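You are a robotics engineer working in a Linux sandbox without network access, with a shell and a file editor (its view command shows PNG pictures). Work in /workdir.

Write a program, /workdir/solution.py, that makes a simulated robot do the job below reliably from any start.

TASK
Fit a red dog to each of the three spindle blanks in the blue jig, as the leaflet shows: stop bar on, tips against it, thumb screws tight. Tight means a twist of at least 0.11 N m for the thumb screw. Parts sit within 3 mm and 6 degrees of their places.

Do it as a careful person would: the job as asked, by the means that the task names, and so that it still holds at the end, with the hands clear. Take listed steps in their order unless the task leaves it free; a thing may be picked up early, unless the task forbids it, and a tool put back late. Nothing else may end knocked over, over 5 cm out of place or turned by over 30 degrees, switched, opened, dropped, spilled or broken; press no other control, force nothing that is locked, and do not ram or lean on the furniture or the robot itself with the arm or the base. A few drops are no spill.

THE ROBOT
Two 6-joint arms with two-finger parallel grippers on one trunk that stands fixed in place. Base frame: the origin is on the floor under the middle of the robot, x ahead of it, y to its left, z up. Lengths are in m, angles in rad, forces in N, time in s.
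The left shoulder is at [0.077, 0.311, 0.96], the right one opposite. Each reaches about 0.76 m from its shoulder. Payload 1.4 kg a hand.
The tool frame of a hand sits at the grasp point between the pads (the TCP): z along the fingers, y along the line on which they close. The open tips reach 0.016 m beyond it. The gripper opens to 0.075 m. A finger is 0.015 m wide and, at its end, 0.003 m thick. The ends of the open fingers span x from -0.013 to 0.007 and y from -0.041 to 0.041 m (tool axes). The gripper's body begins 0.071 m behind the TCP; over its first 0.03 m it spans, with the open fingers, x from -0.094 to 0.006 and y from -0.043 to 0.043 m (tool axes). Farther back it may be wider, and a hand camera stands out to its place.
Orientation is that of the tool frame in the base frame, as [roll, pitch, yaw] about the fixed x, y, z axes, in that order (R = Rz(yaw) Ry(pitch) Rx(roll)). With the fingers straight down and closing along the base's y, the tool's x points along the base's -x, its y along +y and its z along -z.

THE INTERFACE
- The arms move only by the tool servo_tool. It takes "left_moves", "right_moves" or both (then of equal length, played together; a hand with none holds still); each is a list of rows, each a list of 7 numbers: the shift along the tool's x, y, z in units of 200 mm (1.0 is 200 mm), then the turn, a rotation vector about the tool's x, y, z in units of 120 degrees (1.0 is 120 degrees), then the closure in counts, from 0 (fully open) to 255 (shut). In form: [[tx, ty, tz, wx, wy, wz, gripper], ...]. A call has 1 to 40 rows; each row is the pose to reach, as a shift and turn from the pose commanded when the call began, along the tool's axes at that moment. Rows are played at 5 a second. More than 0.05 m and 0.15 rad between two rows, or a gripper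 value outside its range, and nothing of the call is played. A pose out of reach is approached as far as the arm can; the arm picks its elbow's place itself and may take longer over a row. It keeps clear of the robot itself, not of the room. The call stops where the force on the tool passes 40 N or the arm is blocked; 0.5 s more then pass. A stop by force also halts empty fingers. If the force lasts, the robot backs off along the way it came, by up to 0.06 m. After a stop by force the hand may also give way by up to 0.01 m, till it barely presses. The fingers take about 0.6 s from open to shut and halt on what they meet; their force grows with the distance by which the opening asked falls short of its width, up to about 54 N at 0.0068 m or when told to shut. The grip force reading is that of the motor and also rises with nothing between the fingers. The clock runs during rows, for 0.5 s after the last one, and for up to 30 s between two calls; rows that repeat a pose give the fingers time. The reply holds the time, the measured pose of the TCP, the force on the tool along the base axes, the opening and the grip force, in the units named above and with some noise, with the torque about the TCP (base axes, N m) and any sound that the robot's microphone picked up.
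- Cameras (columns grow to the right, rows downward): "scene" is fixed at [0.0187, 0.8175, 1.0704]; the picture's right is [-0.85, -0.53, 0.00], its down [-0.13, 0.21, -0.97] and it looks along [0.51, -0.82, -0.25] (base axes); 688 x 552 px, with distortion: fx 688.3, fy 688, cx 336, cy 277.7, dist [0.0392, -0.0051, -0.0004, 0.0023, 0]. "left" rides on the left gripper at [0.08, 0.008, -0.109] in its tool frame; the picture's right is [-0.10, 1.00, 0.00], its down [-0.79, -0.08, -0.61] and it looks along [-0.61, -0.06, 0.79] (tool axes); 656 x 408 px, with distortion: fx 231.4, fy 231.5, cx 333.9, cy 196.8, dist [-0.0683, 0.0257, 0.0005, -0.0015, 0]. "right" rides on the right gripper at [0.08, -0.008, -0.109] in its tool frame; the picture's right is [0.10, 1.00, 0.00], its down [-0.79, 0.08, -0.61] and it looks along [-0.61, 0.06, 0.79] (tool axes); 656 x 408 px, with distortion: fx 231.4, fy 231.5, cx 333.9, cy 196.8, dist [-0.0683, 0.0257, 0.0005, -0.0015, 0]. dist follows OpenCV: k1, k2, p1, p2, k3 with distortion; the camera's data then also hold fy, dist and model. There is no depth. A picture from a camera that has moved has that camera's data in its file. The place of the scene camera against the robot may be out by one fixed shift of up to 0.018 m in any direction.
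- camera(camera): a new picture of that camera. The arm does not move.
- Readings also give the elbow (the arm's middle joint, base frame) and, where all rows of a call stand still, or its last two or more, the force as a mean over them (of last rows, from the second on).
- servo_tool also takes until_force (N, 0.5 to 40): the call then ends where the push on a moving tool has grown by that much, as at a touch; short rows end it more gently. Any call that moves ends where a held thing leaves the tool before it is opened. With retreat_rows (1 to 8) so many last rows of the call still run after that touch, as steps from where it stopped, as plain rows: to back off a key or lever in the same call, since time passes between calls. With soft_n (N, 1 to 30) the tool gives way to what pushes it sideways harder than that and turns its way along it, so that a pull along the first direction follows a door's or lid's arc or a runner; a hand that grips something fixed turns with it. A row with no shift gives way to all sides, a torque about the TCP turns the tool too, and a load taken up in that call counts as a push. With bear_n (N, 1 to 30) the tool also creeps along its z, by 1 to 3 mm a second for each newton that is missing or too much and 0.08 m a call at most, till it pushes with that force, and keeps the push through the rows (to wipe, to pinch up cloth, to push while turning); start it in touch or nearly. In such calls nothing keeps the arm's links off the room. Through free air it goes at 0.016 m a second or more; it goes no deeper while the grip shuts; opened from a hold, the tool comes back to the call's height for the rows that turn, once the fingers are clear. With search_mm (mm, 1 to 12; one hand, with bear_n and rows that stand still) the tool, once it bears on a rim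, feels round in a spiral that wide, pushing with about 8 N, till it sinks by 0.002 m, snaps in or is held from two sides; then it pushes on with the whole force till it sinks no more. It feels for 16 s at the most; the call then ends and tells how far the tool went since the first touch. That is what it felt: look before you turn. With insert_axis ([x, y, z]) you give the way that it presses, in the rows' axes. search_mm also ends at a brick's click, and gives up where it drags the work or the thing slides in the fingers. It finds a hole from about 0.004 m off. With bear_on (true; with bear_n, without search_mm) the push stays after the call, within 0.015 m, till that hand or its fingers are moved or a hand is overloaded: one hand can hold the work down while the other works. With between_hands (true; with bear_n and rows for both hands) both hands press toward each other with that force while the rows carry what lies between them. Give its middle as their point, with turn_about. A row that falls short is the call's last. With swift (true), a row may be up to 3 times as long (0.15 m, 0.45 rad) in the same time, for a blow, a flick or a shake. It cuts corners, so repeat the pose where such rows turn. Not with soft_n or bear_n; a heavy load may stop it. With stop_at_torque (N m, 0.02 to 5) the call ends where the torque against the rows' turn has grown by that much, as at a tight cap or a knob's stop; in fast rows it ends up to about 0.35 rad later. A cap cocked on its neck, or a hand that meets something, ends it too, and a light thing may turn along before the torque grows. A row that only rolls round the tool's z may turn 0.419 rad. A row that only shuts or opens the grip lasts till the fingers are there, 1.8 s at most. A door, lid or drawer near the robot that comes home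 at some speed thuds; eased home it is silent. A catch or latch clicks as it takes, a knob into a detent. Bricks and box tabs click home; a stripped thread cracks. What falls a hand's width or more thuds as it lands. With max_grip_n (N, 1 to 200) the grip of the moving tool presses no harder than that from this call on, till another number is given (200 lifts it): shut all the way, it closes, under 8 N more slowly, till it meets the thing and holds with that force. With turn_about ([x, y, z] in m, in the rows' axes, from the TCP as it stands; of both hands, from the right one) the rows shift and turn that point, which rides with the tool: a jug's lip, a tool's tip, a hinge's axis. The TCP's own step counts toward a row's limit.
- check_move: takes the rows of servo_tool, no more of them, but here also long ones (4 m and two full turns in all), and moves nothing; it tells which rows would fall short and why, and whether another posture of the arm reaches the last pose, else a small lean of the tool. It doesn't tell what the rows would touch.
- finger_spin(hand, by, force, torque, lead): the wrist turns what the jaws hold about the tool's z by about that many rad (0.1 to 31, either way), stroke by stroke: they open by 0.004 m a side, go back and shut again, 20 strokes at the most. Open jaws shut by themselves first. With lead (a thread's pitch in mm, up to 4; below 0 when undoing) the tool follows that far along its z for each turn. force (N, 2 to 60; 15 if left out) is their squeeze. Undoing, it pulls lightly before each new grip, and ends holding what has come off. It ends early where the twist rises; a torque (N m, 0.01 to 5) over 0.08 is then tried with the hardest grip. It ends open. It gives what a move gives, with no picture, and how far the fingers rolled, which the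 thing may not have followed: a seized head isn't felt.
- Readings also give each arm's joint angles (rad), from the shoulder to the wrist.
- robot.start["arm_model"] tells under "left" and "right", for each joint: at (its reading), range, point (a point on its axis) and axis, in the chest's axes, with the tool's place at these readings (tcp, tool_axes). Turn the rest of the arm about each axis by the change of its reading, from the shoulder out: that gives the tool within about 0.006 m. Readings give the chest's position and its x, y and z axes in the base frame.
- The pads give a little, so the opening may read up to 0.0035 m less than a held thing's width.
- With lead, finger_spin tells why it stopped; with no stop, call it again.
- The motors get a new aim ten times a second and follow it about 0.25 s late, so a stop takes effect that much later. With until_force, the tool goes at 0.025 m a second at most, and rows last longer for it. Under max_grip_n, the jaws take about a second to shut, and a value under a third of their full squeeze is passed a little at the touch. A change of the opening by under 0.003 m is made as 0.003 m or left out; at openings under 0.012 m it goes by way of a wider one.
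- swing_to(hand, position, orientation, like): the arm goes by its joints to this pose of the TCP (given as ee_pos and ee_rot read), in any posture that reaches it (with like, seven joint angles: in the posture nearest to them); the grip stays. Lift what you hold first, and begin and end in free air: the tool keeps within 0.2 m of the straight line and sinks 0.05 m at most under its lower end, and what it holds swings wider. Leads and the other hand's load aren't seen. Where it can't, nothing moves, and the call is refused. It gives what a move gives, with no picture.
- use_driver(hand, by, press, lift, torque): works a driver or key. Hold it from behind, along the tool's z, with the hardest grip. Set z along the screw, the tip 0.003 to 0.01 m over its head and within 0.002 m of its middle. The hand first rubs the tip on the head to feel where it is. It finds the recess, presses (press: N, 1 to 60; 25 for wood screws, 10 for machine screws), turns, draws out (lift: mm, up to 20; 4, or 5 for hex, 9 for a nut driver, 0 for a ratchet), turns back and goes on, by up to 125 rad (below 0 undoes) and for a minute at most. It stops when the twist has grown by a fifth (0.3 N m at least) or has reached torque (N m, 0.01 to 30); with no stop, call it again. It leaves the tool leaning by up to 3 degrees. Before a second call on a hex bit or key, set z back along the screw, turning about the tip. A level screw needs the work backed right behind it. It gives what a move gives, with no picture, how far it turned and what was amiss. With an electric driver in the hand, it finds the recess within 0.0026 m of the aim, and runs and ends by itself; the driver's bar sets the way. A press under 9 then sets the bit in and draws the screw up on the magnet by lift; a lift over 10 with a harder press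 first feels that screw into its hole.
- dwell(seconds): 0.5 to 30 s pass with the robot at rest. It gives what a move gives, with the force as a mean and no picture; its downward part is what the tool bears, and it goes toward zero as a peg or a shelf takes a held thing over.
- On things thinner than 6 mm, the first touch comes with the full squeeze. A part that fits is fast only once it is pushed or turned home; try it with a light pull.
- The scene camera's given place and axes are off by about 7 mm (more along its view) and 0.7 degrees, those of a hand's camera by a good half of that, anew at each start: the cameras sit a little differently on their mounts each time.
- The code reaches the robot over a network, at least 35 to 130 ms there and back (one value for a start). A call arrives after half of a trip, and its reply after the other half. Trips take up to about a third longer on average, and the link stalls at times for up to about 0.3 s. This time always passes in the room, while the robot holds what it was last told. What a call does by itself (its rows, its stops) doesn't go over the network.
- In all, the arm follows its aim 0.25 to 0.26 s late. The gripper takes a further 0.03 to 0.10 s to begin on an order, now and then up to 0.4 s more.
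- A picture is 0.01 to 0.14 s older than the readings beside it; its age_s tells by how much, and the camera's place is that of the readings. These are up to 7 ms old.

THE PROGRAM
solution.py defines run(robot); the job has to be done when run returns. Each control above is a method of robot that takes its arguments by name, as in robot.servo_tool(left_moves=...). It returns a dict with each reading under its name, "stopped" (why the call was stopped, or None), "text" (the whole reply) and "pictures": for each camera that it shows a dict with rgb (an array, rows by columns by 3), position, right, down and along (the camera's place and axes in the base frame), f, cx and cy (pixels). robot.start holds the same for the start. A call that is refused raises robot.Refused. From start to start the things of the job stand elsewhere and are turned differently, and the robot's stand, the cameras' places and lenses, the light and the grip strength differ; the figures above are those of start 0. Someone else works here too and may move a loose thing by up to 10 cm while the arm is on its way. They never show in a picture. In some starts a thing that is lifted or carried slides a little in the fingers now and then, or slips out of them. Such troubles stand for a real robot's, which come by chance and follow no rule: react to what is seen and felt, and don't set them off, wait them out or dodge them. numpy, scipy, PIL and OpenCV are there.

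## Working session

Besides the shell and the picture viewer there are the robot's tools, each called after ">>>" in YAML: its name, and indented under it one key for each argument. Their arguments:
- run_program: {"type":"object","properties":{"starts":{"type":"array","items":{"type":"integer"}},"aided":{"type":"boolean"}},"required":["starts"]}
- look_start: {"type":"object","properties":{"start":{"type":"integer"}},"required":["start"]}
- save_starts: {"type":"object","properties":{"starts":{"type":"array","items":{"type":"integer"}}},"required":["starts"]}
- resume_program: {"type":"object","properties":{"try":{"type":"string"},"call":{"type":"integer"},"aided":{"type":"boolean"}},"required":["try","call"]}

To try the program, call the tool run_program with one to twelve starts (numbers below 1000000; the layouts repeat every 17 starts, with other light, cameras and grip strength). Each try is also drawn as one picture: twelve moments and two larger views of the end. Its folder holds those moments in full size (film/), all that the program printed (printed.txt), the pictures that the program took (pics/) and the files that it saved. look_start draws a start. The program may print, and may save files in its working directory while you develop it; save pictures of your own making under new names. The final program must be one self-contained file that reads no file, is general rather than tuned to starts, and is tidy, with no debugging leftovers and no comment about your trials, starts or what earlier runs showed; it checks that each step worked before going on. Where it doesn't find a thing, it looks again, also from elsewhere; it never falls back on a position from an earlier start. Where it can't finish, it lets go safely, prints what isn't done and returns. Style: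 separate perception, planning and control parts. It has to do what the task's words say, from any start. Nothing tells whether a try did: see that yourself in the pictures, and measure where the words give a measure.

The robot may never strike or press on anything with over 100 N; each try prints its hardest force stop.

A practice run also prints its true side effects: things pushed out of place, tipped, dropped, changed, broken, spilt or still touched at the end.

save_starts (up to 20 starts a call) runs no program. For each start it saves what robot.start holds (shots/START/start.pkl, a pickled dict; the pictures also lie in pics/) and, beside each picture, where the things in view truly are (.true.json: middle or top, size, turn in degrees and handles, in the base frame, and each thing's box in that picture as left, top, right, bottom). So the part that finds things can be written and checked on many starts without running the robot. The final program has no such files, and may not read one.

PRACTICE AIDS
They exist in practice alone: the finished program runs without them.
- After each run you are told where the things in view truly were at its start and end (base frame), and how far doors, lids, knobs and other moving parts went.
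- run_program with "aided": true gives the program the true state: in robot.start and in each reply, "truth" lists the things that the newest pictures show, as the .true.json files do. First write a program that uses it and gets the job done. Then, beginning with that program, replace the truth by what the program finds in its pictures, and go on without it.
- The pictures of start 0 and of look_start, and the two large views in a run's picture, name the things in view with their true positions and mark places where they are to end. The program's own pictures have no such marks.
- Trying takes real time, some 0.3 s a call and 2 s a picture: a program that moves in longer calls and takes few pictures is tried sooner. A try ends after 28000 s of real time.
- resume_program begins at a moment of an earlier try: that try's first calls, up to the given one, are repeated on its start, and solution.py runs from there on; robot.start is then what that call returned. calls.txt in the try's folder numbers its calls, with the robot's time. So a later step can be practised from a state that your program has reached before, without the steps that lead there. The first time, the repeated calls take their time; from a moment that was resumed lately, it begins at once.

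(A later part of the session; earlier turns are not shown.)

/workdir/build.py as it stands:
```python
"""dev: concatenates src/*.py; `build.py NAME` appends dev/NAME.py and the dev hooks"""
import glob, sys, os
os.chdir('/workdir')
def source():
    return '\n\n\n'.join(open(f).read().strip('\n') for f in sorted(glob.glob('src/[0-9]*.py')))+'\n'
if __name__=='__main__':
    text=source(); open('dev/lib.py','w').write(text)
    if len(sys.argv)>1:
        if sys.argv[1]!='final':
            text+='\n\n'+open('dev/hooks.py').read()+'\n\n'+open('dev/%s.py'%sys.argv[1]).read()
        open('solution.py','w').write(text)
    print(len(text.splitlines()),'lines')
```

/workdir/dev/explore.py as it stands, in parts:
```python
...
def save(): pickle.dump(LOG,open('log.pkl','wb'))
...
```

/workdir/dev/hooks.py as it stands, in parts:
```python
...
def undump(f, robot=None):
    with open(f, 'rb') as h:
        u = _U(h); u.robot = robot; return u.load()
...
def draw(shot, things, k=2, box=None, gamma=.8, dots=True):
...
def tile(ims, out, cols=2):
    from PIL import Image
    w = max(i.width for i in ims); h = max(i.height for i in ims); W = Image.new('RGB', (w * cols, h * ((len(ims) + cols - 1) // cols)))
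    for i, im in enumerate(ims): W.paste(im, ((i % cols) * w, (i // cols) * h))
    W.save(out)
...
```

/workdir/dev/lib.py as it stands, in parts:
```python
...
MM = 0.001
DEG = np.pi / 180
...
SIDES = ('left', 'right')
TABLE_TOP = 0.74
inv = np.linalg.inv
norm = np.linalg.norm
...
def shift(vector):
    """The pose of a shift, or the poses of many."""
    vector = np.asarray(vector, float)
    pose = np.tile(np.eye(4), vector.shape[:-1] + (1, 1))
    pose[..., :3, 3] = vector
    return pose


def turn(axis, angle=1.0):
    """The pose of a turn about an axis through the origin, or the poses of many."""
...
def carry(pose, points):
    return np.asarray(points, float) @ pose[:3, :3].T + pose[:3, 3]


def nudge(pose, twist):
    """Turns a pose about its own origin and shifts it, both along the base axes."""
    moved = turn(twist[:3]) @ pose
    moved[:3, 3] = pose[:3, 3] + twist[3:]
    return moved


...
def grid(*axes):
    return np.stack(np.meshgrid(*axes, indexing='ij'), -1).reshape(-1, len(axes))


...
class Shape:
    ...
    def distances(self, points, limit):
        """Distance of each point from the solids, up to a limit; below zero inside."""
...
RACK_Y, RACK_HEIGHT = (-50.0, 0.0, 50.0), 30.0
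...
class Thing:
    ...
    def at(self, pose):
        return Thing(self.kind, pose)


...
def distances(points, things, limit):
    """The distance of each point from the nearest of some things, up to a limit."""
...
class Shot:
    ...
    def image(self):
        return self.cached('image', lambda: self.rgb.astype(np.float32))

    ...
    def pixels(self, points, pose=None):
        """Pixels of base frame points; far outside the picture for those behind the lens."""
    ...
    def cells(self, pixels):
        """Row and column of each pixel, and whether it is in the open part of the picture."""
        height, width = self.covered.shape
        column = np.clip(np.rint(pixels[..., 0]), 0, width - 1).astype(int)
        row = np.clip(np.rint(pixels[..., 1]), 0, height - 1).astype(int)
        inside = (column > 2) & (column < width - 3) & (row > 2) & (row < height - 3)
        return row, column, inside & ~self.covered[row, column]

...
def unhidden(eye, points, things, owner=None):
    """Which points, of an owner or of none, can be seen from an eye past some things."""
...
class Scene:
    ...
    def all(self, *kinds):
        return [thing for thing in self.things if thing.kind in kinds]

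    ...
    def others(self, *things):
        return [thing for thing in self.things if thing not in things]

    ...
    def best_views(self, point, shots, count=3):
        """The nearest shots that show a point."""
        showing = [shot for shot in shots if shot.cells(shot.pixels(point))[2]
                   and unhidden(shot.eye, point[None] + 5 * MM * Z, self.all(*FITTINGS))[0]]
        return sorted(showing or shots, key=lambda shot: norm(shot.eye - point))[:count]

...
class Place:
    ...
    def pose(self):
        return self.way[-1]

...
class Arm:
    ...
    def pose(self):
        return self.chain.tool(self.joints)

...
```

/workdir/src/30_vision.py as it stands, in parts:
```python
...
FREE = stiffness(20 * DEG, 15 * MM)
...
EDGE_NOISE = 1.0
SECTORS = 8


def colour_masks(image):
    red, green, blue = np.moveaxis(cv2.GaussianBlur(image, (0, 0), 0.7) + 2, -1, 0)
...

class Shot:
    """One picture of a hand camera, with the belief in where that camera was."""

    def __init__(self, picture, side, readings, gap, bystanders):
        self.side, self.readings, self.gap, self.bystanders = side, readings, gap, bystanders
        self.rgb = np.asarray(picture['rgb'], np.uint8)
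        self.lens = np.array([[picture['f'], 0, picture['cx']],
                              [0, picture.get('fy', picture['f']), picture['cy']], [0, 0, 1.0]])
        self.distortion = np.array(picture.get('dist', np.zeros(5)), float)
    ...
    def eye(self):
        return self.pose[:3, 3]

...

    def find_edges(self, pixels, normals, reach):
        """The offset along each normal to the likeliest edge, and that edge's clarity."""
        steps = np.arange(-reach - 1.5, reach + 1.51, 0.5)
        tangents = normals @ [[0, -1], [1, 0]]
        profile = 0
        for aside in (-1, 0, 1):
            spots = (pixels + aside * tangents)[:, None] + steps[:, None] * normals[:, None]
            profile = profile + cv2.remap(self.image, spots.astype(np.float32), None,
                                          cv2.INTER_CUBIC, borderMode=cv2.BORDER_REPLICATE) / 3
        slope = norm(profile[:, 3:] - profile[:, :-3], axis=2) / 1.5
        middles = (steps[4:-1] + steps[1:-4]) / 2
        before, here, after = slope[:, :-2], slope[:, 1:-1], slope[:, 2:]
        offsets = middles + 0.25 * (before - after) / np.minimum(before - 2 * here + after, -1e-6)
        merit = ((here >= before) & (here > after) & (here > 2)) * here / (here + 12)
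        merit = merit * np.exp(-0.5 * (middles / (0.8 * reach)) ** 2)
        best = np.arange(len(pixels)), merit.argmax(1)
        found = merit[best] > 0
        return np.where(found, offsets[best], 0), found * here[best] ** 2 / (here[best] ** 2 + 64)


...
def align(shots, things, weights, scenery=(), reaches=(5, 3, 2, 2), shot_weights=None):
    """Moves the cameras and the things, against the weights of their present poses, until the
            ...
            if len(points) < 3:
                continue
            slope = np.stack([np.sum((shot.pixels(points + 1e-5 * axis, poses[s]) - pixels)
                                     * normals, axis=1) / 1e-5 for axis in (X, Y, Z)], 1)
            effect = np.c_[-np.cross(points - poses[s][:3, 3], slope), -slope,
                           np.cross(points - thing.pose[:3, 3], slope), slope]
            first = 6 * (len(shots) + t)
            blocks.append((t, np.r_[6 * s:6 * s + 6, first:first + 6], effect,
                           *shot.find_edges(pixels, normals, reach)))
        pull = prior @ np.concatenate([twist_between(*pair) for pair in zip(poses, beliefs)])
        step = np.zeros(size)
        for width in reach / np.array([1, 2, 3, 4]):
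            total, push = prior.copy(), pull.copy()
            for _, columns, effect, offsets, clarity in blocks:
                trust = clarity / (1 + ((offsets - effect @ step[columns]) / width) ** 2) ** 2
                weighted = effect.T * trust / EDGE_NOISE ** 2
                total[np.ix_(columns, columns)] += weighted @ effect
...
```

```bash
cd /workdir; cat src/80_fitting.py src/90_job.py dev/hooks.py dev/x_all.py dev/x_scr.py dev/x_scr2.py dev/x_scr3.py
```

```text
# ======================================================================================
# Fitting: bar, dogs and blanks into the jig
# ======================================================================================

LEAN = 7 * DEG
DOG_TIP = -DOG_TAIL * MM * Z


def raised(pose, height):
    return shift(height * MM * Z) @ pose


class Fitter(Handler):
    """Seats held parts. Each method begins at the start of a way in, with the other camera on it."""

    def seat_bar(self, arm, way):
        """Lowers the bar over the chamfered pins."""
        entry, bias = raised(way[-1], PIN_TOP - PIN_BLOCK_TOP), np.zeros(3)
        for _ in range(5):
            self.move_load(arm, raised(entry, 18), shift(bias) @ raised(entry, 10))
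            self.observe(arm)
            self.move_load(arm, shift(bias) @ raised(entry, -6), stride=0.003)
            miss = self.observe(arm, pressing=True)[:3, 3] - entry[:3, 3]
            self.scene.note('bar miss', miss * 1e3)
            if miss[2] < -3.5 * MM:
                self.move_load(arm, raised(way[-1], -1), force=-2 * Z)
                return
            bias[:2] -= 0.5 * miss[:2]
        raise Setback('the bar does not go on the pins')

    def feel_in(self, arm, entry, tip, directions, short, snug):
        """Lands a tip leaning, short of a hole, and drags it on until its low edge has dropped in.

        entry is the part's pose with the tip in the hole's mouth.
        """
        mouth = carry(entry, tip)
        for direction in directions:
            leaning = shift(-short * direction) @ swivel(entry, mouth, LEAN * np.cross(Z, direction))
            self.move_load(arm, raised(leaning, 20), raised(leaning, 11))
            self.observe(arm)
            self.move_load(arm, raised(leaning, -1.5), stride=0.003)
            arm.push([drag * direction - 2 * Z for drag in (0, 1, 1.5, 2, 2.5, 3, 3.5, 3.5)],
                     carry(arm.held().pose, tip))
            miss = carry(self.observe(arm, pressing=True), tip) - mouth
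            self.scene.note('tip miss', miss * 1e3, arm.joints)
            if miss[2] < -0.8 * MM and norm(miss[:2]) < snug:
                return
            arm.relax()
        raise Setback('the %s does not find its hole' % arm.load.kind)

    def seat_dog(self, arm, way):
        entry = raised(way[-1], SLOT_TOP - BORE_HEIGHT + DOG_TAIL)
        corners = unit(grid((-1, 1), (-1, 1), [0])) @ self.scene.one('jig').pose[:3, :3].T
        inward = sorted(corners, key=lambda corner: corner @ (entry - arm.chain.base)[:3, 3])
        self.feel_in(arm, entry, DOG_TIP, inward[:2] * 2, 3 * MM, 1.6 * MM)
        self.move_load(arm, raised(entry, -5), raised(way[-1], -1), stride=0.003, force=-2.5 * Z)
        self.scene.note('dog down', twist_between(way[-1], arm.held().pose), arm.reading('force'))

    def seat_blank(self, arm, way):
        """Lays the blank in its notches and slides it through the dog up to the bar."""
        laid, ahead = way[-2], -way[-1][:3, 2]
        self.move_load(arm, raised(laid, 20), raised(laid, 11))
        self.observe(arm)
        self.move_load(arm, raised(laid, -1), stride=0.003, force=-Z)
        self.scene.note('laid', twist_between(laid, self.observe(arm, pressing=True)))
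        self.move_load(arm, way[-1], stride=0.002, force=2 * ahead - 2 * Z)
        self.scene.note('slid', twist_between(way[-1], self.observe(arm, pressing=True)), arm.reading('force'))

    def confirm(self, arm, part, place):
        """Whether a part that has been let go sits in its place; if so it is marked as seated."""
        home = place.pose @ place.nearest(part.pose)
        if not self.scene.track(self.both_shots(arm), part, HELD, [home]):
            self.scene.things.remove(part)
            return False
        error = twist_between(place.pose @ place.nearest(part.pose), part.pose)
        self.scene.note('confirm', part.kind, error)
        part.seated = bool(norm(error[3:]) < 1.5 * MM and norm(error[:3]) < 3.5 * DEG)
        return part.seated
# ======================================================================================
# The job
# ======================================================================================

ATTEMPTS = 8


class Job(Fitter):
    """Works through the steps of the leaflet, and starts a step over after a setback."""

    def loose(self, kind):
        return [part for part in self.scene.all(kind) if not part.seated]

    def fetch(self, place):
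        """Takes up a part for a place; gives the arm and its way in, or None after a change of grip."""
        chains = [arm.calibration.chain for arm in self.arms]
        arm = next((arm for arm in self.arms if arm.load), None)
        if arm is None:
            if not self.loose(place.kind):
                raise Setback('no %s was found' % place.kind)
            part = self.inspect(min(self.loose(place.kind), key=lambda part: -part.middle[2]))
            k, transfer = plan_transfer(chains, part, place, self.scene.others(part) + [FURNITURE])
            arm = self.arms[k]
            self.scene.note('plan', arm.side, transfer.cost, transfer.place is place, pstr(transfer.grip), arm.chain.joints(transfer.tool))
            self.take(arm, part, transfer)
            planned = [] if transfer.place is place else [transfer.place]
        else:
            planned = []
        way = self.way_in(arm, place)
        if way is not None:
            return arm, way

        def places():
            yield from planned
            obstacles = self.scene.things + [FURNITURE]
            deliveries = [Deliveries(chain, place, GRIPS[place.kind], obstacles) for chain in chains]
            for _, aside in staging_places(chains, arm.held(), deliveries, obstacles):
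                yield aside

        self.set_aside(arm, places())
        return None

    def fit(self, place, seat):
        for _ in range(ATTEMPTS):
            fetched = self.fetch(place)
            if fetched:
                arm, way = fetched
                self.bring(arm, way)
                self.watch(arm, way)
                checkpoint(self, 'held')
                seat(arm, way)
                part = self.let_go(arm)
                if self.confirm(arm, part, place):
                    return part
        raise Setback('the %s could not be fitted' % place.kind)
# ---------------- dev hooks ----------------
import pickle, time, sys, os, traceback
np.set_printoptions(precision=2, suppress=True, linewidth=170)
def _getstate(s):
    d = {**s.__dict__, 'cache': {}}
    if 'pic' in d: d['rgb'] = None; d['covered'] = np.packbits(d['covered'])
    return d
PICS = {}
def _setstate(s, d):
    s.__dict__.update(d)
    if d['rgb'] is None:
        import glob
        folder, k = s.pic
        if folder not in PICS: PICS[folder] = sorted((f for f in glob.glob(folder + '/pics/*.png') if not os.path.basename(f).startswith('000')), key=lambda f: int(os.path.basename(f).split('_')[0]))
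        s.rgb = cv2.imread(PICS[folder][k])[..., ::-1].copy(); s.covered = np.unpackbits(s.covered).reshape(s.rgb.shape[:2]) > 0
Shot.__getstate__ = _getstate; Shot.__setstate__ = _setstate
class Tap:
    """logs calls"""
    def __init__(s, robot):
        s._r = robot; s.shots = []; s.start = robot.start; s.Refused = robot.Refused; s.n = 0; s.log = []; s.truth = robot.start.get('truth'); s.t0 = time.time(); s.clock = robot.start.get('clock', 0)
    def __getattr__(s, name):
        if name.startswith('_'): raise AttributeError(name)
        f = getattr(s._r, name)
        def g(**kw):
            try: r = f(**kw)
            except s.Refused as e:
                print('REFUSED', name, e); raise
            s.n += 1; s.clock = r.get('clock', s.clock)
            if r.get('truth'): s.truth = r['truth']
            odd = [l for l in r.get('text', '').split('\n') if l.strip() and name != 'camera' and not l.startswith(('left_', 'right_', 'clock', 'chest')) and 'joints allow a turn' not in l]
            if odd or r.get('stopped'): print('   [#%d %s: %s]' % (s.n, name, ' | '.join(odd)[:300] or r['stopped']))
            s.log.append((s.n, name, kw, {k: v for k, v in r.items() if k not in ('pictures', 'text')}))
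            return r
        return g
import copyreg
class _P(pickle.Pickler):
    def persistent_id(s, o):
        if isinstance(o, Tap): return 'robot'
class _U(pickle.Unpickler):
    robot = None
    def persistent_load(s, pid): return s.robot
    def find_class(s, m, n): return globals()[n] if n in globals() and not m.startswith(('numpy', 'scipy', 'builtins')) else super().find_class(m, n)
import types
_mod = sys.modules.setdefault('job_state', types.ModuleType('job_state'))
for _c in [v for v in list(globals().values()) if isinstance(v, type) and v.__module__ == globals().get('__name__', 'builtins')]:
    try: _c.__module__ = 'job_state'; setattr(_mod, _c.__name__, _c)
    except Exception: pass
def dump(o, f):
    with open(f, 'wb') as h: _P(h).dump(o)
def undump(f, robot=None):
    with open(f, 'rb') as h:
        u = _U(h); u.robot = robot; return u.load()
def pstr(T):
    return '%s rpy %s' % ((T[:3, 3] * 1000).round(1), np.degrees(Rotation.from_matrix(T[:3, :3]).as_euler('xyz')).round(1))
def tstr(t): return 'rot %s mm %s' % (np.degrees(t[:3]).round(2), (t[3:] * 1000).round(2))
def draw(shot, things, k=2, box=None, gamma=.8, dots=True):
    from PIL import Image, ImageDraw
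    box = box or (0, 0, shot.rgb.shape[1], shot.rgb.shape[0])
    im = Image.fromarray((255 * (shot.rgb / 255.) ** gamma).astype('uint8')).crop(box); im = im.resize((int(im.width * k), int(im.height * k)), Image.BICUBIC); d = ImageDraw.Draw(im)
    for t in things:
        if hasattr(t.shape, 'points') and dots:
            for u in (outline(shot, shot.pose, t, [o for o in things if o is not t] + shot.bystanders)[1] - box[:2] + .5) * k - .5:
                d.ellipse([u[0] - .6, u[1] - .6, u[0] + .6, u[1] + .6], fill=(255, 0, 255))
    return im
def tile(ims, out, cols=2):
    from PIL import Image
    w = max(i.width for i in ims); h = max(i.height for i in ims); W = Image.new('RGB', (w * cols, h * ((len(ims) + cols - 1) // cols)))
    for i, im in enumerate(ims): W.paste(im, ((i % cols) * w, (i // cols) * h))
    W.save(out)
def around(shot, p, half=60):
    u = shot.pixels(np.asarray(p)); x = int(np.clip(u[0], half, 656 - half)); y = int(np.clip(u[1], half, 408 - half)); return (x - half, y - half, x + half, y + half)

RESUME = '/workdir/dev/resume.txt'
def begin(robot, make):
    """dev: wraps the robot, loads a checkpoint when resuming"""
    tap = Tap(robot); global TAP; TAP = tap
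    if robot.start.get('clock', 0) > 1:
        f = open(RESUME).read().strip(); job = undump(f, tap); job.__class__ = make; job.arms[0].link.reply = robot.start; tap.n = int(f.split('ck_')[1].split('.')[0].split('_')[0]); print('resumed', f, 'clock', tap.clock)
    else: job = make(tap)
    return tap, job
def checkpoint(job, tag=''):
    dump(job, 'ck_%d_%s.pkl' % (TAP.n, tag)); print('checkpoint', TAP.n, tag, 'clock', TAP.clock, 'cpu %.0f' % time.process_time(), flush=True)
_shoot = Cell.shoot
def _tapped(s, arm):
    sh = _shoot(s, arm); sh.truth = TAP.truth; sh.n = TAP.n; sh.pic = (os.getcwd(), len(TAP.shots)); TAP.shots.append(None); return sh
Cell.shoot = _tapped

def _fmt(x):
    if isinstance(x, np.ndarray) and x.shape == (6,) and np.abs(x[3:]).max() < 0.2: return tstr(x)
    if isinstance(x, (float, np.floating)): return '%.4g' % x
    if isinstance(x, (list, tuple)): return '(' + ' '.join(_fmt(y) for y in x) + ')'
    return str(x)
QUIET = {'sight', 'fitting', 'leaflet'}
def _note(s, *a):
    if a[0] not in QUIET and 'TAP' in globals(): print('#%d' % TAP.n, *[_fmt(x) for x in a], flush=True)
Scene.note = _note
_track = Scene.track
def _tracked(s, shots, part, *a, **k):
    if 'TAP' in globals(): dump((s, shots, part, a, k), 'tr_%03d.pkl' % TAP.n)
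    ok = _track(s, shots, part, *a, **k)
    if 'TAP' in globals() and DRAW:
        tile([draw(sh, s.others(part) + [part], 3, around(sh, part.middle, 90)) for sh in shots], 'tr_%03d.jpg' % TAP.n, len(shots))
    return ok
DRAW = True
Scene.track = _tracked
def injig(cell, pose):
    return inv(cell.scene.one('jig').pose) @ pose

def _dumping(cls, name):
    f = getattr(cls, name)
    def g(s, *a, **k):
        if 'TAP' in globals(): dump((s, a, k), '%s_%03d_%d.pkl' % (name, TAP.n, next(_COUNT)))
        return f(s, *a, **k)
    setattr(cls, name, g)
_COUNT = itertools.count()
for _n in DUMPED if 'DUMPED' in globals() else ('adopt',): _dumping(Scene, _n)

_follow = Arm.follow
def _followed(s, *legs, **k):
    q0 = s.joints
    _follow(s, *legs, **k)
    if 'TAP' in globals():
        end = np.array(legs[-1][-1]); prev = np.array(legs[-2][-1]) if len(legs) > 1 else np.array(legs[-1][-2]) if len(legs[-1]) > 1 and k.get('stride', 1) > .02 else q0
        with open('moves.txt', 'a') as f: print(TAP.n, int(s.side == 'right'), k.get('stride', .035), norm(k.get('force', 0)), WEIGHTS[s.load.kind] if s.load else 0, *end, *(s.joints - end), *(end - prev), *s.senses, *twist_between(s.chain.tool(end), s.pose)[3:], file=f)
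Arm.follow = _followed
def run(robot):
    tap, job = begin(robot, Job); QUIET.add('locate')
    try:
        if not job.scene.things: job.survey(); checkpoint(job, 'survey')
        jig = job.scene.one('jig')
        steps = [(bar_place(jig), job.seat_bar)] + [(dog_place(jig, s), job.seat_dog) for s in SLOT_X] + [(blank_place(jig, s), job.seat_blank) for s in SLOT_X]
        for place, seat in steps[sum(t.seated for t in job.scene.things):]:
            job.fit(place, seat); checkpoint(job, place.kind)
    except Exception: traceback.print_exc(file=sys.stdout); checkpoint(job, 'fail')
def run(robot):
    tap, job = begin(robot, Job); QUIET.add('locate')
    try:
        jig = job.scene.one('jig'); dog = max(job.scene.all('dog'), key=lambda d: d.middle[0])
        place = screw_place(dog)
        for _ in range(4):
            fetched = job.fetch(place)
            if fetched: break
            checkpoint(job, 'aside')
        arm, way = fetched
        job.bring(arm, way); job.watch(arm, way); checkpoint(job, 'held'); print(arm.side, arm.joints, pstr(arm.load.pose))
        entry = raised(way[-1], 3); inward = unit((arm.chain.base - entry)[:3, 3] * [1, 1, 0])
        job.feel_in(arm, entry, SCREW_TIP * MM * Z, [inward] * 4, 1.5 * MM, 1.2 * MM)
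        job.move_load(arm, raised(entry, -3), stride=0.003, force=-2.5 * Z)
        print('upright', tstr(twist_between(entry, job.observe(arm, True))), arm.reading('force')); checkpoint(job, 'in')
    except Exception: traceback.print_exc(file=sys.stdout); checkpoint(job, 'fail')
def run(robot):
    tap, job = begin(robot, Job); QUIET.add('locate'); QUIET.add('track')
    try:
        jig = job.scene.one('jig'); dog = max(job.scene.all('dog'), key=lambda d: d.middle[0]); arm = job.arms[0]
        def depth(p): return ((carry(inv(dog.pose) @ p, SCREW_TIP * MM * Z) - DOG_TOP * MM * Z) * 1e3).round(1), np.degrees(angle_between(p[:3, 2], dog.pose[:3, 2])).round(1)
        p = arm.held().pose; axis = dog.pose[:3, 3]
        arm.set_opening(0, 10)
        job.move_load(arm, *[swivel(p, axis, -a * DEG * Z) for a in (15, 30, 45)], stride=.01, force=-2.5 * Z)
        print('turned', depth(job.observe(arm, True)), arm.reading('moment'), arm.reading('force'))
        screw = job.let_go(arm); screw.pose = screw_pose(dog, 7)
        job.scene.track(job.both_shots(arm), screw, HELD); print('free', depth(screw.pose))
        grips, merit = plan_strokes(arm.chain, dog, job.scene.others(screw) + [FURNITURE]); print(len(grips), merit)
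        d = -depth(screw.pose)[0][2]
        job.park(job.arms[1]); arm.set_opening(TURNING_GAP)
        job.travel(arm, arm.joints_for(raised(screw_pose(dog, d) @ grips[0], 25)))
        sh = job.shoot(arm); job.scene.locate(sh); arm.trim_by(sh)
        arm.glide(screw_pose(dog, d) @ grips[0]); checkpoint(job, 'ready')
        for k in range(26):
            path = arm.joints_for(screw_pose(dog, d) @ grips)
            arm.set_opening(0, 8); g = arm.gap, float(arm.reading('grip_force')); m0 = arm.reading('moment')
            arm.follow(path[1:], force=-1.5 * Z); m = arm.reading('moment'); F = arm.reading('force')
            arm.set_opening(TURNING_GAP); m1 = arm.reading('moment')
            arm.follow(path[::-1][1:])
            sh = job.shoot(arm); job.scene.locate(sh); arm.trim_by(sh); screw.pose = screw_pose(dog, d)
            job.scene.track([sh], screw, stiffness(1 * DEG, np.array([.4, .4, 2]) * MM)); d = -depth(screw.pose)[0][2]
            print(k, 'grip', g, 'Mz', m0[2], m[2], m1[2], 'F', F, depth(screw.pose))
        checkpoint(job, 'end')
    except Exception: traceback.print_exc(file=sys.stdout); checkpoint(job, 'fail')
def run(robot):
    tap, job = begin(robot, Job); QUIET.add('locate'); QUIET.add('track')
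    try:
        jig = job.scene.one('jig'); dog = max(job.scene.all('dog'), key=lambda d: d.middle[0]); arm = job.arms[0]
        screw = job.scene.things[-1]; d = 13.1
        grips, merit = plan_strokes(arm.chain, dog, job.scene.others(screw) + [FURNITURE]); grips = grips[6:]
        for force in (8, 12, 16, 24, 36, 200):
            arm.follow(arm.joints_for(screw_pose(dog, d) @ grips[[2, 0]]))
            arm.set_opening(0, force); out = []
            start = screw_pose(dog, d) @ grips[0]
            path = arm.joints_for(np.array([swivel(start, dog.pose[:3, 3], -a * DEG * Z) for a in np.arange(2, 41, 2)]))
            for aim in arm.leading(np.r_[[arm.joints], path], -Z):
                arm.play([aim]); out.append('%.0f:%.2f' % (-np.degrees(twist_between(start, arm.pose)[2]), arm.reading('moment')[2]))
            print(force, arm.reading('grip_force'), *out)
            arm.relax(); arm.set_opening(TURNING_GAP)
            tap.camera(camera='left'); print([{k: v for k, v in t.items() if k != 'box'} for t in tap.truth or [] if abs(t['centre'][0] - .595) < .005 and t['centre'][1] > 0])
        checkpoint(job, 'end')
    except Exception: traceback.print_exc(file=sys.stdout); checkpoint(job, 'fail')
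```

```bash
cd /workdir; cat dev/dv.py dev/mont.py par.sh; ls runs/026_start0 | tr '\n' ' '; tail -25 runs/026_start0/printed.txt | cut -c1-260
```

```text
import subprocess, os; os.environ.get("NOBUILD") or subprocess.run(["python3","/workdir/build.py"],stdout=subprocess.DEVNULL)
exec(compile(open('/workdir/dev/lib.py').read(),'/workdir/dev/lib.py','exec'))
exec(compile(open('/workdir/dev/hooks.py').read(),'/workdir/dev/hooks.py','exec'))
exec(compile(open('/workdir/dev/off.py').read(),'/workdir/dev/off.py','exec'))
import sys
from PIL import Image
d=sys.argv[1]; a=[Image.open('/workdir/runs/%s/tr_%03d.jpg'%(d,int(n))) for n in sys.argv[2:]]
cells=[x.crop((i,0,i+540,540)) for x in a for i in range(0,x.width,540)]
cols=2 if len(cells)<5 else 3 if len(cells)<7 else 4; k=min(540,1400//cols)
W=Image.new('RGB',(k*cols,k*((len(cells)+cols-1)//cols)))
for i,x in enumerate(cells): W.paste(x.resize((k,k)),(i%cols*k,i//cols*k))
W.save('/tmp/a.png')
#!/bin/bash
# par.sh script args...: two workers
export OMP_NUM_THREADS=1 OPENBLAS_NUM_THREADS=1
s=$1; shift; python3 /workdir/build.py >/dev/null
printf '%s\n' "$@" | NOBUILD=1 xargs -P2 -n1 python3 $s 2>&1 | sed 's/np.float64//g'
calls.txt ck_117_held.pkl ck_130_dog.pkl ck_147_fail.pkl ck_64_survey.pkl ck_84_held.pkl ck_96_bar.pkl film film.png pics printed.txt solution.py tr_074.png tr_076.png tr_087.png tr_090.png tr_096.png tr_107.png tr_109.png tr_120.png tr_124.png tr_130.png tr_141.png tr_143.png #120 track dog ((0.93 282)) rot [-0.05  0.78 -0.14] mm [-1.31  0.43  0.45]
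#124 track dog ((0.96 229)) rot [-0.16  0.09 -0.08] mm [-0.4  -0.22 -0.16]
#124 tip miss [ 0.32 -0.37 -6.74] rot [22.17 49.98 73.8 ] mm [ 458.98 1724.62  406.92]
#125 dog down rot [-0.03  0.01 -0.21] mm [ 0.42 -1.12  0.05] [0.  0.4 5. ]
#130 track dog ((0.95 228)) rot [0.76 0.51 0.59] mm [-0.55  1.42  1.04]
#130 confirm dog rot [0.73 0.52 0.38] mm [-0.14  0.3   1.09]
checkpoint 130 dog clock 319.5 cpu 131
#138 plan left 0.4727 True [ 0.  -1.7  8.8] rpy [180.  18. -90.] rot [ 1.4  44.55 85.41] mm [ 605.31 1557.43  -24.22]
#141 track dog ((0.9 206)) rot [-0.03  0.22 -0.95] mm [-0.02  0.21  0.19]
#143 track dog ((0.87 114)) rot [ 0.31 -0.18  0.25] mm [-0.18  0.06  0.1 ]
#145 gap 0.0117 0.0118
#147 hold ((0.92 167) (0.95 156) (0.91 151) (0.76 144)) rot [ 0.65 -4.07  1.38] mm [-0.15  0.05 -2.63]
Traceback (most recent call last):
  File "solution.py", line 2366, in run
    job.fit(place, seat); checkpoint(job, place.kind)
    ~~~~~~~^^^^^^^^^^^^^
  File "solution.py", line 2250, in fit
    fetched = self.fetch(place)
  File "solution.py", line 2245, in fetch
    self.set_aside(arm, places())
    ~~~~~~~~~~~~~~^^^^^^^^^^^^^^^
  File "solution.py", line 2123, in set_aside
    raise Setback('the %s cannot be laid down' % arm.load.kind)
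job_state.Setback: the dog cannot be laid down
checkpoint 147 fail clock 357.7 cpu 144
```

```bash
cd /workdir; ls runs/026_start5 | grep -v adopt | tr '\n' ' '; grep -n "blank" runs/026_start5/printed.txt | cut -c1-220 | tail -24; cat dev/off.py | head -40
```

```text
calls.txt ck_102_bar.pkl ck_123_held.pkl ck_136_dog.pkl ck_157_held.pkl ck_170_dog.pkl ck_191_held.pkl ck_204_dog.pkl ck_226_held.pkl ck_240_blank.pkl ck_259_fail.pkl ck_64_survey.pkl ck_84_held.pkl film film.png pics printed.txt solution.py tr_074.png tr_076.png tr_087.png tr_090.png tr_093.png tr_096.png tr_102.png tr_113.png tr_115.png tr_126.png tr_130.png tr_136.png tr_147.png tr_149.png tr_160.png tr_164.png tr_170.png tr_181.png tr_183.png tr_194.png tr_198.png tr_204.png tr_216.png tr_218.png tr_229.png tr_232.png tr_235.png tr_240.png tr_251.png tr_253.png 57:#216 track blank ((0.7 164) (0.84 172)) rot [0.53 0.02 0.21] mm [ 1.32 -5.62 -0.17]
58:#218 track blank ((0.75 186) (0.65 153)) rot [0.1 0.  0.2] mm [-0.41  0.43  0.47]
62:#229 track blank ((0.87 177)) rot [-0.53  0.02 -0.33] mm [-0.25  1.1   1.75]
63:#232 track blank ((0.94 146)) rot [-0.93  0.03 -0.08] mm [ 0.55  1.03 -1.47]
65:#235 track blank ((0.87 135)) rot [-0.26  0.01 -0.24] mm [ 1.    1.42 -1.79]
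67:#240 track blank ((0.9 256)) rot [-0.4   0.02 -0.04] mm [ 0.56 -0.67  0.35]
68:#240 confirm blank rot [-0.34  0.01 -0.09] mm [ 0.57  0.62 -0.46]
69:checkpoint 240 blank clock 566.1 cpu 230
71:#251 track blank ((0.44 158) (0.55 156)) rot [-0.13  0.04  0.28] mm [ 1.35  6.16 -5.6 ]
72:#253 track blank ((0.54 166) (0.44 108)) rot [-0.76  0.15  0.78] mm [-0.43  0.2   0.52]
def load_raw(n):
    raw,mounts=pickle.load(open('/workdir/data/%s.pkl'%n,'rb'))
    S=[]
    for r in raw:
        s=Shot(r,r['side'],r['joints'],r['gap'],[Thing(*b) for b in r['by']]); s.truth=r['truth']; S.append(s)
    return S,{k:Calibration(k,m) for k,m in mounts.items()}
def truth_of(S):
    th={}
    for s in S:
        for t in s.truth or []: th[(t['name'],tuple(np.round(t['centre'],2)))]=t
    return list(th.values())
NAMES={'bar':'stop bar','dog':'carrier dog','blank':'spindle blank','screw':'thumb screw','dog board':'dog board','blank board':'blank board','leaflet':'dog fitting leaflet'}
def gauge(scene,T):
    A=[];B=[]
    for k in ('dog board','blank board'):
        m=scene.one(k); t=[t for t in T if t['name']==k]
        if m and t: A.append(m.pose[:2,3]); B.append(t[0]['centre'][:2])
    A=np.array(A);B=np.array(B)
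    if len(A)<2: return turn(Z,-heading(scene.one('jig').pose[:3,0]))
    a=heading(B[1]-B[0])-heading(A[1]-A[0]); G=turn(Z,a); G[:2,3]=B.mean(0)-G[:2,:2]@A.mean(0); return G
def compare(scene,T,only=None,tol=None):
    G=gauge(scene,T); out=[]
    for t in scene.things:
        if t.kind=='jig' or (only and t.kind not in only): continue
        c=[x for x in T if x['name']==NAMES[t.kind]]
        if not c: out.append('%s ?'%t.kind); continue
        m=carry(G,t.middle); x=min(c,key=lambda x:norm(m-x['centre'])); P=G@t.pose
        e=(m-x['centre'])*1000; tilt=np.degrees(angle_between(P[:3,2],Z))
        if t.kind=='bar': tilt=min(tilt,180-tilt)
        yaw=(np.degrees(heading(P[:3,0]))-x['yaw']+90*(t.kind=='leaflet')*-1+180)%360-180
        if t.kind=='bar': yaw=(yaw+90)%180-90
        if t.kind in('screw','blank'): yaw=0
        if tol is None or norm(e)>tol or abs(tilt-x['tilt'])>tol*2 or abs(yaw)>tol*2: out.append('%s %s yaw %.1f tilt %.0f/%d'%(t.kind,e.round(1),yaw,tilt,x['tilt']))
    return out
def plot(series, size=(520, 340), title=''):
    """series: list of (x, y, colour, line)"""
    from PIL import Image, ImageDraw
    im = Image.new('RGB', size, 'white'); d = ImageDraw.Draw(im)
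    xs = np.concatenate([np.asarray(s[0], float) for s in series]); ys = np.concatenate([np.asarray(s[1], float) for s in series])
    x0, x1, y0, y1 = xs.min(), xs.max() + 1e-9, ys.min(), ys.max() + 1e-9
```

```bash
cd /workdir; python3 - <<'E'
from PIL import Image
a=[Image.open('runs/026_start5/tr_%d.png'%n) for n in (216,251,253)]
print([x.size for x in a])
W=Image.new('RGB',(sum(x.width for x in a),a[0].height)); o=0
for x in a: W.paste(x,(o,0)); o+=x.width
W.save('/tmp/a.png')
E
ls runs/026_start5/pics | tr '\n' ' ' | cut -c1-1500
```

```text
[(540, 540), (540, 540), (540, 540)]
000_left.json 000_left.png 000_right.json 000_right.png 000_scene.json 000_scene.png 007_left.json 007_left.png 012_left.json 012_left.png 017_left.json 017_left.png 021_left.json 021_left.png 025_left.json 025_left.png 029_left.json 029_left.png 032_left.json 032_left.png 036_left.json 036_left.png 040_left.json 040_left.png 046_right.json 046_right.png 051_right.json 051_right.png 057_right.json 057_right.png 061_right.json 061_right.png 065_right.json 065_right.png 069_right.json 069_right.png 072_right.json 072_right.png 076_right.json 076_right.png 079_right.json 079_right.png 086_left.json 086_left.png 090_left.json 090_left.png 094_left.json 094_left.png 096_left.json 096_left.png 100_left.json 100_left.png 108_left.json 108_left.png 109_right.json 109_right.png 111_left.json 111_left.png 112_right.json 112_right.png 114_left.json 114_left.png 115_right.json 115_right.png 118_left.json 118_left.png 119_right.json 119_right.png 124_left.json 124_left.png 125_right.json 125_right.png 131_left.json 131_left.png 135_left.json 135_left.png 138_left.json 138_left.png 140_left.json 140_left.png 145_left.json 145_left.png 152_left.json 152_left.png 153_right.json 153_right.png 156_left.json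 156_left.png 157_right.json 157_right.png 163_left.json 163_left.png 164_right.json 164_right.png 169_left.json 169_left.png 173_left.json 173_left.png 176_left.json 176_left.png 178_left.json 178_left.png 183_left.json 183_left.png 190_left.json 190_left.png 191_right.json 191_right.png 19
```

View /tmp/a.png

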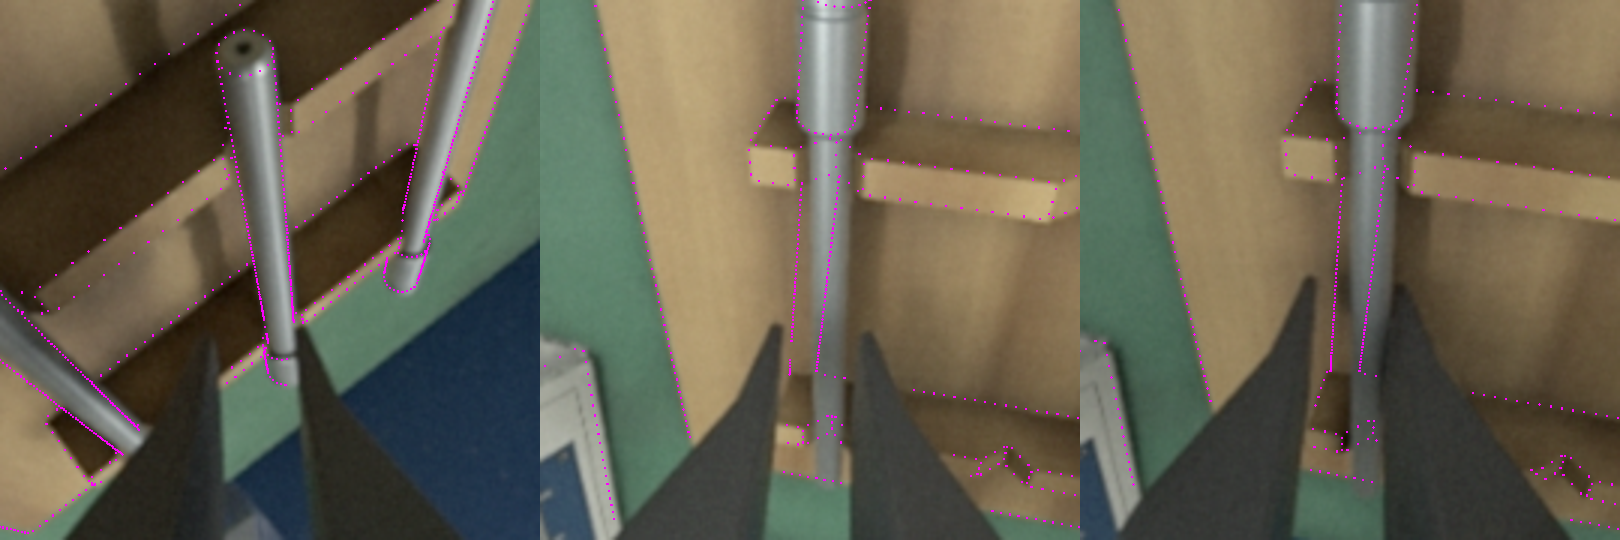

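```bash
cd /workdir; ls -la /tmp/sv*.pkl /tmp/pt*.pkl data | awk '{print $5,$9}' | tr '\n' ' '; echo; grep -l "/tmp/pt" dev/*.py; cat dev/t4.py | head -30
```

```text
19364196 /tmp/pt0.pkl 19363672 /tmp/pt1.pkl 19362763 /tmp/pt10.pkl 19361511 /tmp/pt12.pkl 19364037 /tmp/pt14.pkl 19363088 /tmp/pt15.pkl 19364843 /tmp/pt16.pkl 19365460 /tmp/pt2.pkl 19363372 /tmp/pt4.pkl 19368795 /tmp/pt5.pkl 19364346 /tmp/pt7.pkl 19362917 /tmp/pt8.pkl 19356316 /tmp/sv0.pkl 19355795 /tmp/sv1.pkl 19354892 /tmp/sv10.pkl 19353661 /tmp/sv12.pkl 19356157 /tmp/sv14.pkl 19355229 /tmp/sv15.pkl 19356960 /tmp/sv16.pkl 19357589 /tmp/sv2.pkl 19355522 /tmp/sv4.pkl 19360891 /tmp/sv5.pkl 19356496 /tmp/sv7.pkl 19355058 /tmp/sv8.pkl       4096 . 4096 .. 14509738 0.pkl 14509734 1.pkl 14509865 10.pkl 14509148 12.pkl 14509579 14.pkl 14509168 15.pkl 14509865 16.pkl 14509460 2.pkl 14511012 4.pkl 14510195 5.pkl 14508884 7.pkl 14509015 8.pkl 
dev/t3.py
dev/t4.py
dev/t5.py
exec(open('/workdir/dev/dv.py').read())
def one(n):
    sc,S,C=undump('/tmp/pt%s.pkl'%n); jig=sc.one('jig')
    def show(part):
        obs=sc.others(part)+[FURNITURE]; p=Pickups(C['left'].chain,part,obs); g=GRIPS[part.kind]
        r=[(p.best(k)[2]+g.costs[k],k) for k in np.argsort(p.costs.min(1)+g.costs)[:400] if np.isfinite(p.costs[k].min())]
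        ok=sorted(x for x in r if np.isfinite(x[0]))
        print(n,part.kind,pstr(part.pose),part.pose[:3,2].round(1),'reach',len(r),'ok',len(ok),{w:sorted({int(round(np.degrees(np.arctan2(-g.poses[k][2,0],-g.poses[k][2,2])))) for c,k in ok if round(g.widths[k]*1e3)==w}) for w in {round(g.widths[k]*1e3) for c,k in ok}}, round(ok[0][0],1) if ok else '')
    if n=='7': show(sc.one('bar'))
    sc.one('bar').pose=bar_place(jig).pose
    for d,x in zip(sc.all('dog'),SLOT_X): d.pose=dog_place(jig,x).pose
    for s in sc.all('screw'):
        if abs(s.pose[2,2])>.2 or n=='4': show(s)
for n in sys.argv[1:]: one(n)
```

```bash
cd /workdir; python3 - <<'E'
import re
p='src/30_vision.py'; s=open(p).read()
s=s.replace("""SECTORS = 8
""","""SECTORS = 8
# Steel has highlights that pass for edges, so its outline is sought by hue more than by brightness.
TONES = {'blank': 1.6 * np.eye(3) - 1.3 / 3}
""")
s=s.replace("def find_edges(self, pixels, normals, reach):","def find_edges(self, pixels, normals, reach, tone):")
s=s.replace("slope = norm(profile[:, 3:] - profile[:, :-3], axis=2) / 1.5","slope = norm((profile[:, 3:] - profile[:, :-3]) @ tone, axis=2) / 1.5")
s=s.replace("*shot.find_edges(pixels, normals, reach)))","*shot.find_edges(pixels, normals, reach, TONES.get(thing.kind, np.eye(3)))))")
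open(p,'w').write(s)
E
cat > dev/t10.py <<'E'
exec(open('/workdir/dev/dv.py').read())
def one(n):
    sc,S,C=undump('/tmp/pt%s.pkl'%n); board=sc.one('blank board'); out=[]
    for c,g in ((1,1),(1.6,.6),(1.6,.3),(1.6,.12),(2.5,.3)):
        TONES['blank']=c*np.eye(3)-(c-g)/3; rng=np.random.default_rng(0); E=[];M=[]
        for b in sc.all('blank'):
            views=sc.best_views(b.middle,S,2)
            for k in range(8):
                q=nudge(b.pose,np.r_[rng.normal(0,2.5*DEG,3),rng.normal(0,2.5*MM,3)])
                fit=align(views,[b.at(q)],[FREE],sc.others(b),(7,5,3,2,2))
                ends=carry(inv(board.pose)@fit.poses[-1],[[0,0,-.07],[0,0,.07]])*1e3
                y=min(RACK_Y,key=lambda y:abs(y-ends[:,1].mean()))
                E.append(norm(ends[:,1:]-[y,RACK_HEIGHT],axis=1).max()); M.append(fit.match[0])
        E=np.array(E);M=np.array(M); good=E<2
        out.append('%2d ok e%.1f m%.2f/%.2f'%(good.sum(),np.median(E[good]) if good.any() else 9,M[good].mean() if good.any() else 0,M[~good].max() if (~good).any() else 0))
    print('%2s'%n,' | '.join(out))
for n in sys.argv[1:]: one(n)
E
./par.sh dev/t10.py 0 1 2 4 5 7 8 10 12 14 15 16
```

```text
 0  4 ok e1.4 m0.67/0.80 |  5 ok e1.6 m0.62/0.73 |  8 ok e1.4 m0.72/0.73 | 14 ok e1.0 m0.76/0.82 | 10 ok e1.2 m0.76/0.72
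 1  0 ok e9.0 m0.00/0.73 |  0 ok e9.0 m0.00/0.69 |  0 ok e9.0 m0.00/0.67 | 13 ok e0.8 m0.83/0.69 |  5 ok e0.6 m0.71/0.74
 2  0 ok e9.0 m0.00/0.75 |  0 ok e9.0 m0.00/0.68 |  0 ok e9.0 m0.00/0.63 | 22 ok e1.0 m0.76/0.36 | 10 ok e1.2 m0.67/0.68
 4  0 ok e9.0 m0.00/0.72 |  0 ok e9.0 m0.00/0.65 |  0 ok e9.0 m0.00/0.61 | 12 ok e0.7 m0.67/0.76 |  4 ok e1.9 m0.66/0.70
 5  2 ok e1.3 m0.72/0.73 |  5 ok e1.0 m0.70/0.72 |  9 ok e1.0 m0.75/0.69 | 12 ok e0.5 m0.79/0.77 | 11 ok e0.7 m0.80/0.79
 7  2 ok e1.5 m0.70/0.67 |  6 ok e1.6 m0.78/0.73 | 13 ok e1.7 m0.80/0.75 | 21 ok e1.3 m0.82/0.79 | 17 ok e1.4 m0.81/0.80
 8  0 ok e9.0 m0.00/0.66 |  0 ok e9.0 m0.00/0.72 |  0 ok e9.0 m0.00/0.71 |  7 ok e0.7 m0.87/0.70 |  2 ok e0.7 m0.87/0.70
10  0 ok e9.0 m0.00/0.67 |  0 ok e9.0 m0.00/0.63 |  0 ok e9.0 m0.00/0.73 | 13 ok e1.3 m0.79/0.86 |  5 ok e1.7 m0.67/0.75
12  1 ok e1.2 m0.67/0.68 |  3 ok e1.4 m0.67/0.69 |  9 ok e1.6 m0.70/0.69 | 20 ok e0.6 m0.83/0.67 | 12 ok e1.5 m0.81/0.77
14  0 ok e9.0 m0.00/0.75 |  0 ok e9.0 m0.00/0.70 |  0 ok e9.0 m0.00/0.70 | 14 ok e1.2 m0.75/0.61 |  6 ok e1.3 m0.67/0.77
15  0 ok e9.0 m0.00/0.71 |  0 ok e9.0 m0.00/0.70 |  0 ok e9.0 m0.00/0.67 |  3 ok e1.6 m0.66/0.74 |  0 ok e9.0 m0.00/0.68
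16  2 ok e1.5 m0.69/0.67 |  2 ok e2.0 m0.63/0.65 |  1 ok e1.9 m0.66/0.70 | 23 ok e1.2 m0.85/0.35 | 13 ok e1.4 m0.73/0.75
```

```bash
cd /workdir; python3 - <<'E'
p='src/30_vision.py'; s=open(p).read()
s=s.replace("""# Steel has highlights that pass for edges, so its outline is sought by hue more than by brightness.
TONES = {'blank': 1.6 * np.eye(3) - 1.3 / 3}
""","")
s=s.replace("def find_edges(self, pixels, normals, reach, tone):","def find_edges(self, pixels, normals, reach, by_hue):")
s=s.replace("        slope = norm((profile[:, 3:] - profile[:, :-3]) @ tone, axis=2) / 1.5","        if by_hue:\n            profile = hues(profile)\n        slope = norm(profile[:, 3:] - profile[:, :-3], axis=2) / 1.5")
s=s.replace("TONES.get(thing.kind, np.eye(3))","thing.kind == 'blank'")
s=s.replace('''class Shot:''','''def hues(colours):
    """Colours with most of their brightness taken out, so that highlights and shadows fade."""
    brightness = colours.mean(-1, keepdims=True)
    return 160 * (colours - brightness) / (brightness + 20) + 0.1 * brightness


class Shot:''')
open(p,'w').write(s)
E
cat > dev/t10.py <<'E'
exec(open('/workdir/dev/dv.py').read())
def one(n):
    global hues
    sc,S,C=undump('/tmp/pt%s.pkl'%n); board=sc.one('blank board'); out=[]
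    for c,p,g in ((1.6,0,.05),(2,.5,.05),(2,1,.05),(2,1,.15),(3,1,.1)):
        def hues(x):
            b=x.mean(-1,keepdims=True); return c*(x-b)*(100/(np.maximum(b,0)+20))**p+g*b
        rng=np.random.default_rng(0); E=[];M=[]
        for b in sc.all('blank'):
            views=sc.best_views(b.middle,S,2); l=inv(board.pose)@b.pose; y=min(RACK_Y,key=lambda y:abs(y-l[1,3]*1e3))
            P=board.pose@shift([l[0,3],y*MM,.03])@turn(Y,np.sign(l[0,2])*90*DEG)
            for k in range(8):
                q=nudge(P,np.r_[rng.normal(0,2.5*DEG,3),rng.normal(0,2.5*MM,3)])
                fit=align(views,[b.at(q)],[FREE],sc.others(b),(7,5,3,2,2))
                ends=carry(inv(board.pose)@fit.poses[-1],[[0,0,-.07],[0,0,.07]])*1e3
                E.append(norm(ends[:,1:]-[y,RACK_HEIGHT],axis=1).max()); M.append(fit.match[0])
        E=np.array(E);M=np.array(M); good=E<2.5
        out.append('%2d ok e%.1f m%.2f/%.2f'%(good.sum(),np.median(E[good]) if good.any() else 9,M[good].mean() if good.any() else 0,M[~good].max() if (~good).any() else 0))
    print('%2s'%n,' | '.join(out))
for n in sys.argv[1:]: one(n)
E
./par.sh dev/t10.py 0 1 2 4 5 7 8 10 12 14 15 16
```

```text
 0 22 ok e1.3 m0.88/0.56 | 16 ok e1.5 m0.85/0.84 | 15 ok e1.3 m0.82/0.83 |  7 ok e1.0 m0.76/0.79 | 15 ok e1.4 m0.83/0.84
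 1 12 ok e1.0 m0.89/0.72 | 14 ok e0.9 m0.90/0.77 | 13 ok e0.8 m0.86/0.72 | 14 ok e0.7 m0.82/0.71 | 14 ok e0.8 m0.85/0.72
 2 21 ok e1.1 m0.77/0.32 | 21 ok e1.1 m0.74/0.33 | 20 ok e1.3 m0.72/0.62 | 20 ok e1.4 m0.72/0.67 | 21 ok e1.4 m0.74/0.62
 4 21 ok e0.5 m0.83/0.51 | 21 ok e1.0 m0.90/0.54 | 14 ok e1.1 m0.86/0.95 | 20 ok e1.0 m0.84/0.93 | 13 ok e1.1 m0.86/0.95
 5 15 ok e0.8 m0.75/0.66 | 14 ok e0.9 m0.76/0.64 | 17 ok e0.7 m0.74/0.62 | 18 ok e0.6 m0.75/0.69 | 18 ok e0.7 m0.74/0.64
 7 22 ok e1.4 m0.81/0.77 | 20 ok e2.1 m0.88/0.87 | 12 ok e2.0 m0.86/0.89 | 18 ok e1.9 m0.88/0.87 | 17 ok e2.2 m0.86/0.90
 8  8 ok e1.0 m0.84/0.71 | 12 ok e1.2 m0.74/0.70 | 16 ok e1.9 m0.72/0.67 | 13 ok e1.9 m0.73/0.70 | 14 ok e1.8 m0.73/0.70
10 14 ok e1.0 m0.85/0.88 | 15 ok e1.5 m0.91/0.90 | 16 ok e1.7 m0.90/0.90 | 14 ok e1.7 m0.90/0.90 | 16 ok e1.6 m0.90/0.91
12 18 ok e0.6 m0.85/0.66 | 20 ok e0.5 m0.81/0.49 | 20 ok e0.6 m0.76/0.50 | 17 ok e0.5 m0.76/0.60 | 20 ok e0.6 m0.76/0.70
14 21 ok e1.3 m0.80/0.57 | 21 ok e1.5 m0.83/0.62 | 21 ok e1.5 m0.80/0.61 | 19 ok e1.3 m0.77/0.73 | 21 ok e1.5 m0.81/0.66
15 12 ok e2.1 m0.72/0.78 | 20 ok e2.2 m0.74/0.66 | 15 ok e1.9 m0.74/0.90 | 13 ok e2.1 m0.74/0.89 | 13 ok e1.5 m0.69/0.91
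16 23 ok e0.9 m0.88/0.28 | 13 ok e1.3 m0.86/0.88 |  8 ok e1.7 m0.84/0.85 | 13 ok e1.0 m0.79/0.78 | 14 ok e1.7 m0.84/0.82
```

```bash
cd /workdir; cat > dev/t11.py <<'E'
exec(open('/workdir/dev/dv.py').read())
ims=[]
for n in (0,1,2,4,5,7,8,10,12,14,15,16):
    sc,S,C=undump('/tmp/pt%s.pkl'%n); b=sc.all('blank')[0]
    for side in SIDES:
        T=[];F=[];B=[];W=[]
        for s in S:
            if s.side!=side: continue
            P=grid(np.arange(.25,.7,.02),np.arange(-.5,.5,.02),[TABLE_TOP]); P=P[distances(P,sc.things,.05)>.03]; P=P[unhidden(s.eye,P,sc.things)]
            r,c,i=s.cells(s.pixels(P)); T.append(s.image[r[i],c[i]])
            m=cv2.erode(s.covered.astype(np.uint8),np.ones((15,15)))>0; F.append(s.image[m])
            for b in sc.all('blank'):
                P=carry(b.pose,np.linspace(-.02,.06,20)[:,None]*Z); r,c,i=s.cells(s.pixels(P)); 
                if norm(s.eye-b.middle)<.3: B.append(s.image[r[i],c[i]])
        med=lambda x:np.median(np.concatenate(x),0).round() if x and len(np.concatenate(x)) else ''
        print(n,side,'table',med(T),'finger',med(F),'steel',med(B))
    ims.append(draw(sc.best_views(b.middle,S,1)[0],[],.5,gamma=1))
tile(ims,'/tmp/a.png',4)
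E
python3 dev/t11.py
```

```text
0 left table [ 79. 107.  84.] finger [41. 43. 40.] steel 
0 right table [ 71. 102.  79.] finger [55. 57. 54.] steel [126. 129. 122.]
1 left table [ 71. 102.  80.] finger [51. 54. 51.] steel 
1 right table [65. 95. 71.] finger [52. 54. 49.] steel [163. 168. 157.]
2 left table [ 75. 101.  81.] finger [37. 37. 35.] steel 
2 right table [66. 93. 72.] finger [35. 35. 33.] steel [133. 131. 126.]
4 left table [60. 87. 68.] finger [46. 48. 46.] steel 
4 right table [58. 86. 68.] finger [46. 49. 48.] steel [156. 163. 160.]
5 left table [ 75. 107.  84.] finger [31. 34. 32.] steel [104. 104.  94.]
5 right table [ 73. 107.  85.] finger [52. 55. 53.] steel [124. 128. 124.]
7 left table [ 91. 127. 103.] finger [57. 59. 58.] steel 
7 right table [ 80. 119.  97.] finger [60. 65. 65.] steel [157. 169. 169.]
8 left table [71. 97. 76.] finger [52. 52. 49.] steel 
8 right table [70. 97. 76.] finger [50. 50. 48.] steel [160. 158. 151.]
10 left table [56. 83. 69.] finger [41. 46. 46.] steel 
10 right table [66. 97. 79.] finger [46. 49. 50.] steel [121. 124. 120.]
12 left table [69. 93. 68.] finger [47. 47. 41.] steel 
12 right table [68. 94. 69.] finger [57. 57. 51.] steel [143. 142. 129.]
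14 left table [ 75. 105.  81.] finger [48. 49. 46.] steel 
14 right table [ 75. 106.  84.] finger [58. 60. 58.] steel [163. 167. 164.]
15 left table [62. 91. 71.] finger [44. 47. 44.] steel 
15 right table [64. 95. 73.] finger [44. 48. 45.] steel [113. 118. 110.]
16 left table [ 76. 111.  92.] finger [48. 52. 52.] steel 
16 right table [ 81. 115.  91.] finger [58. 59. 57.] steel [194. 194. 191.]
```

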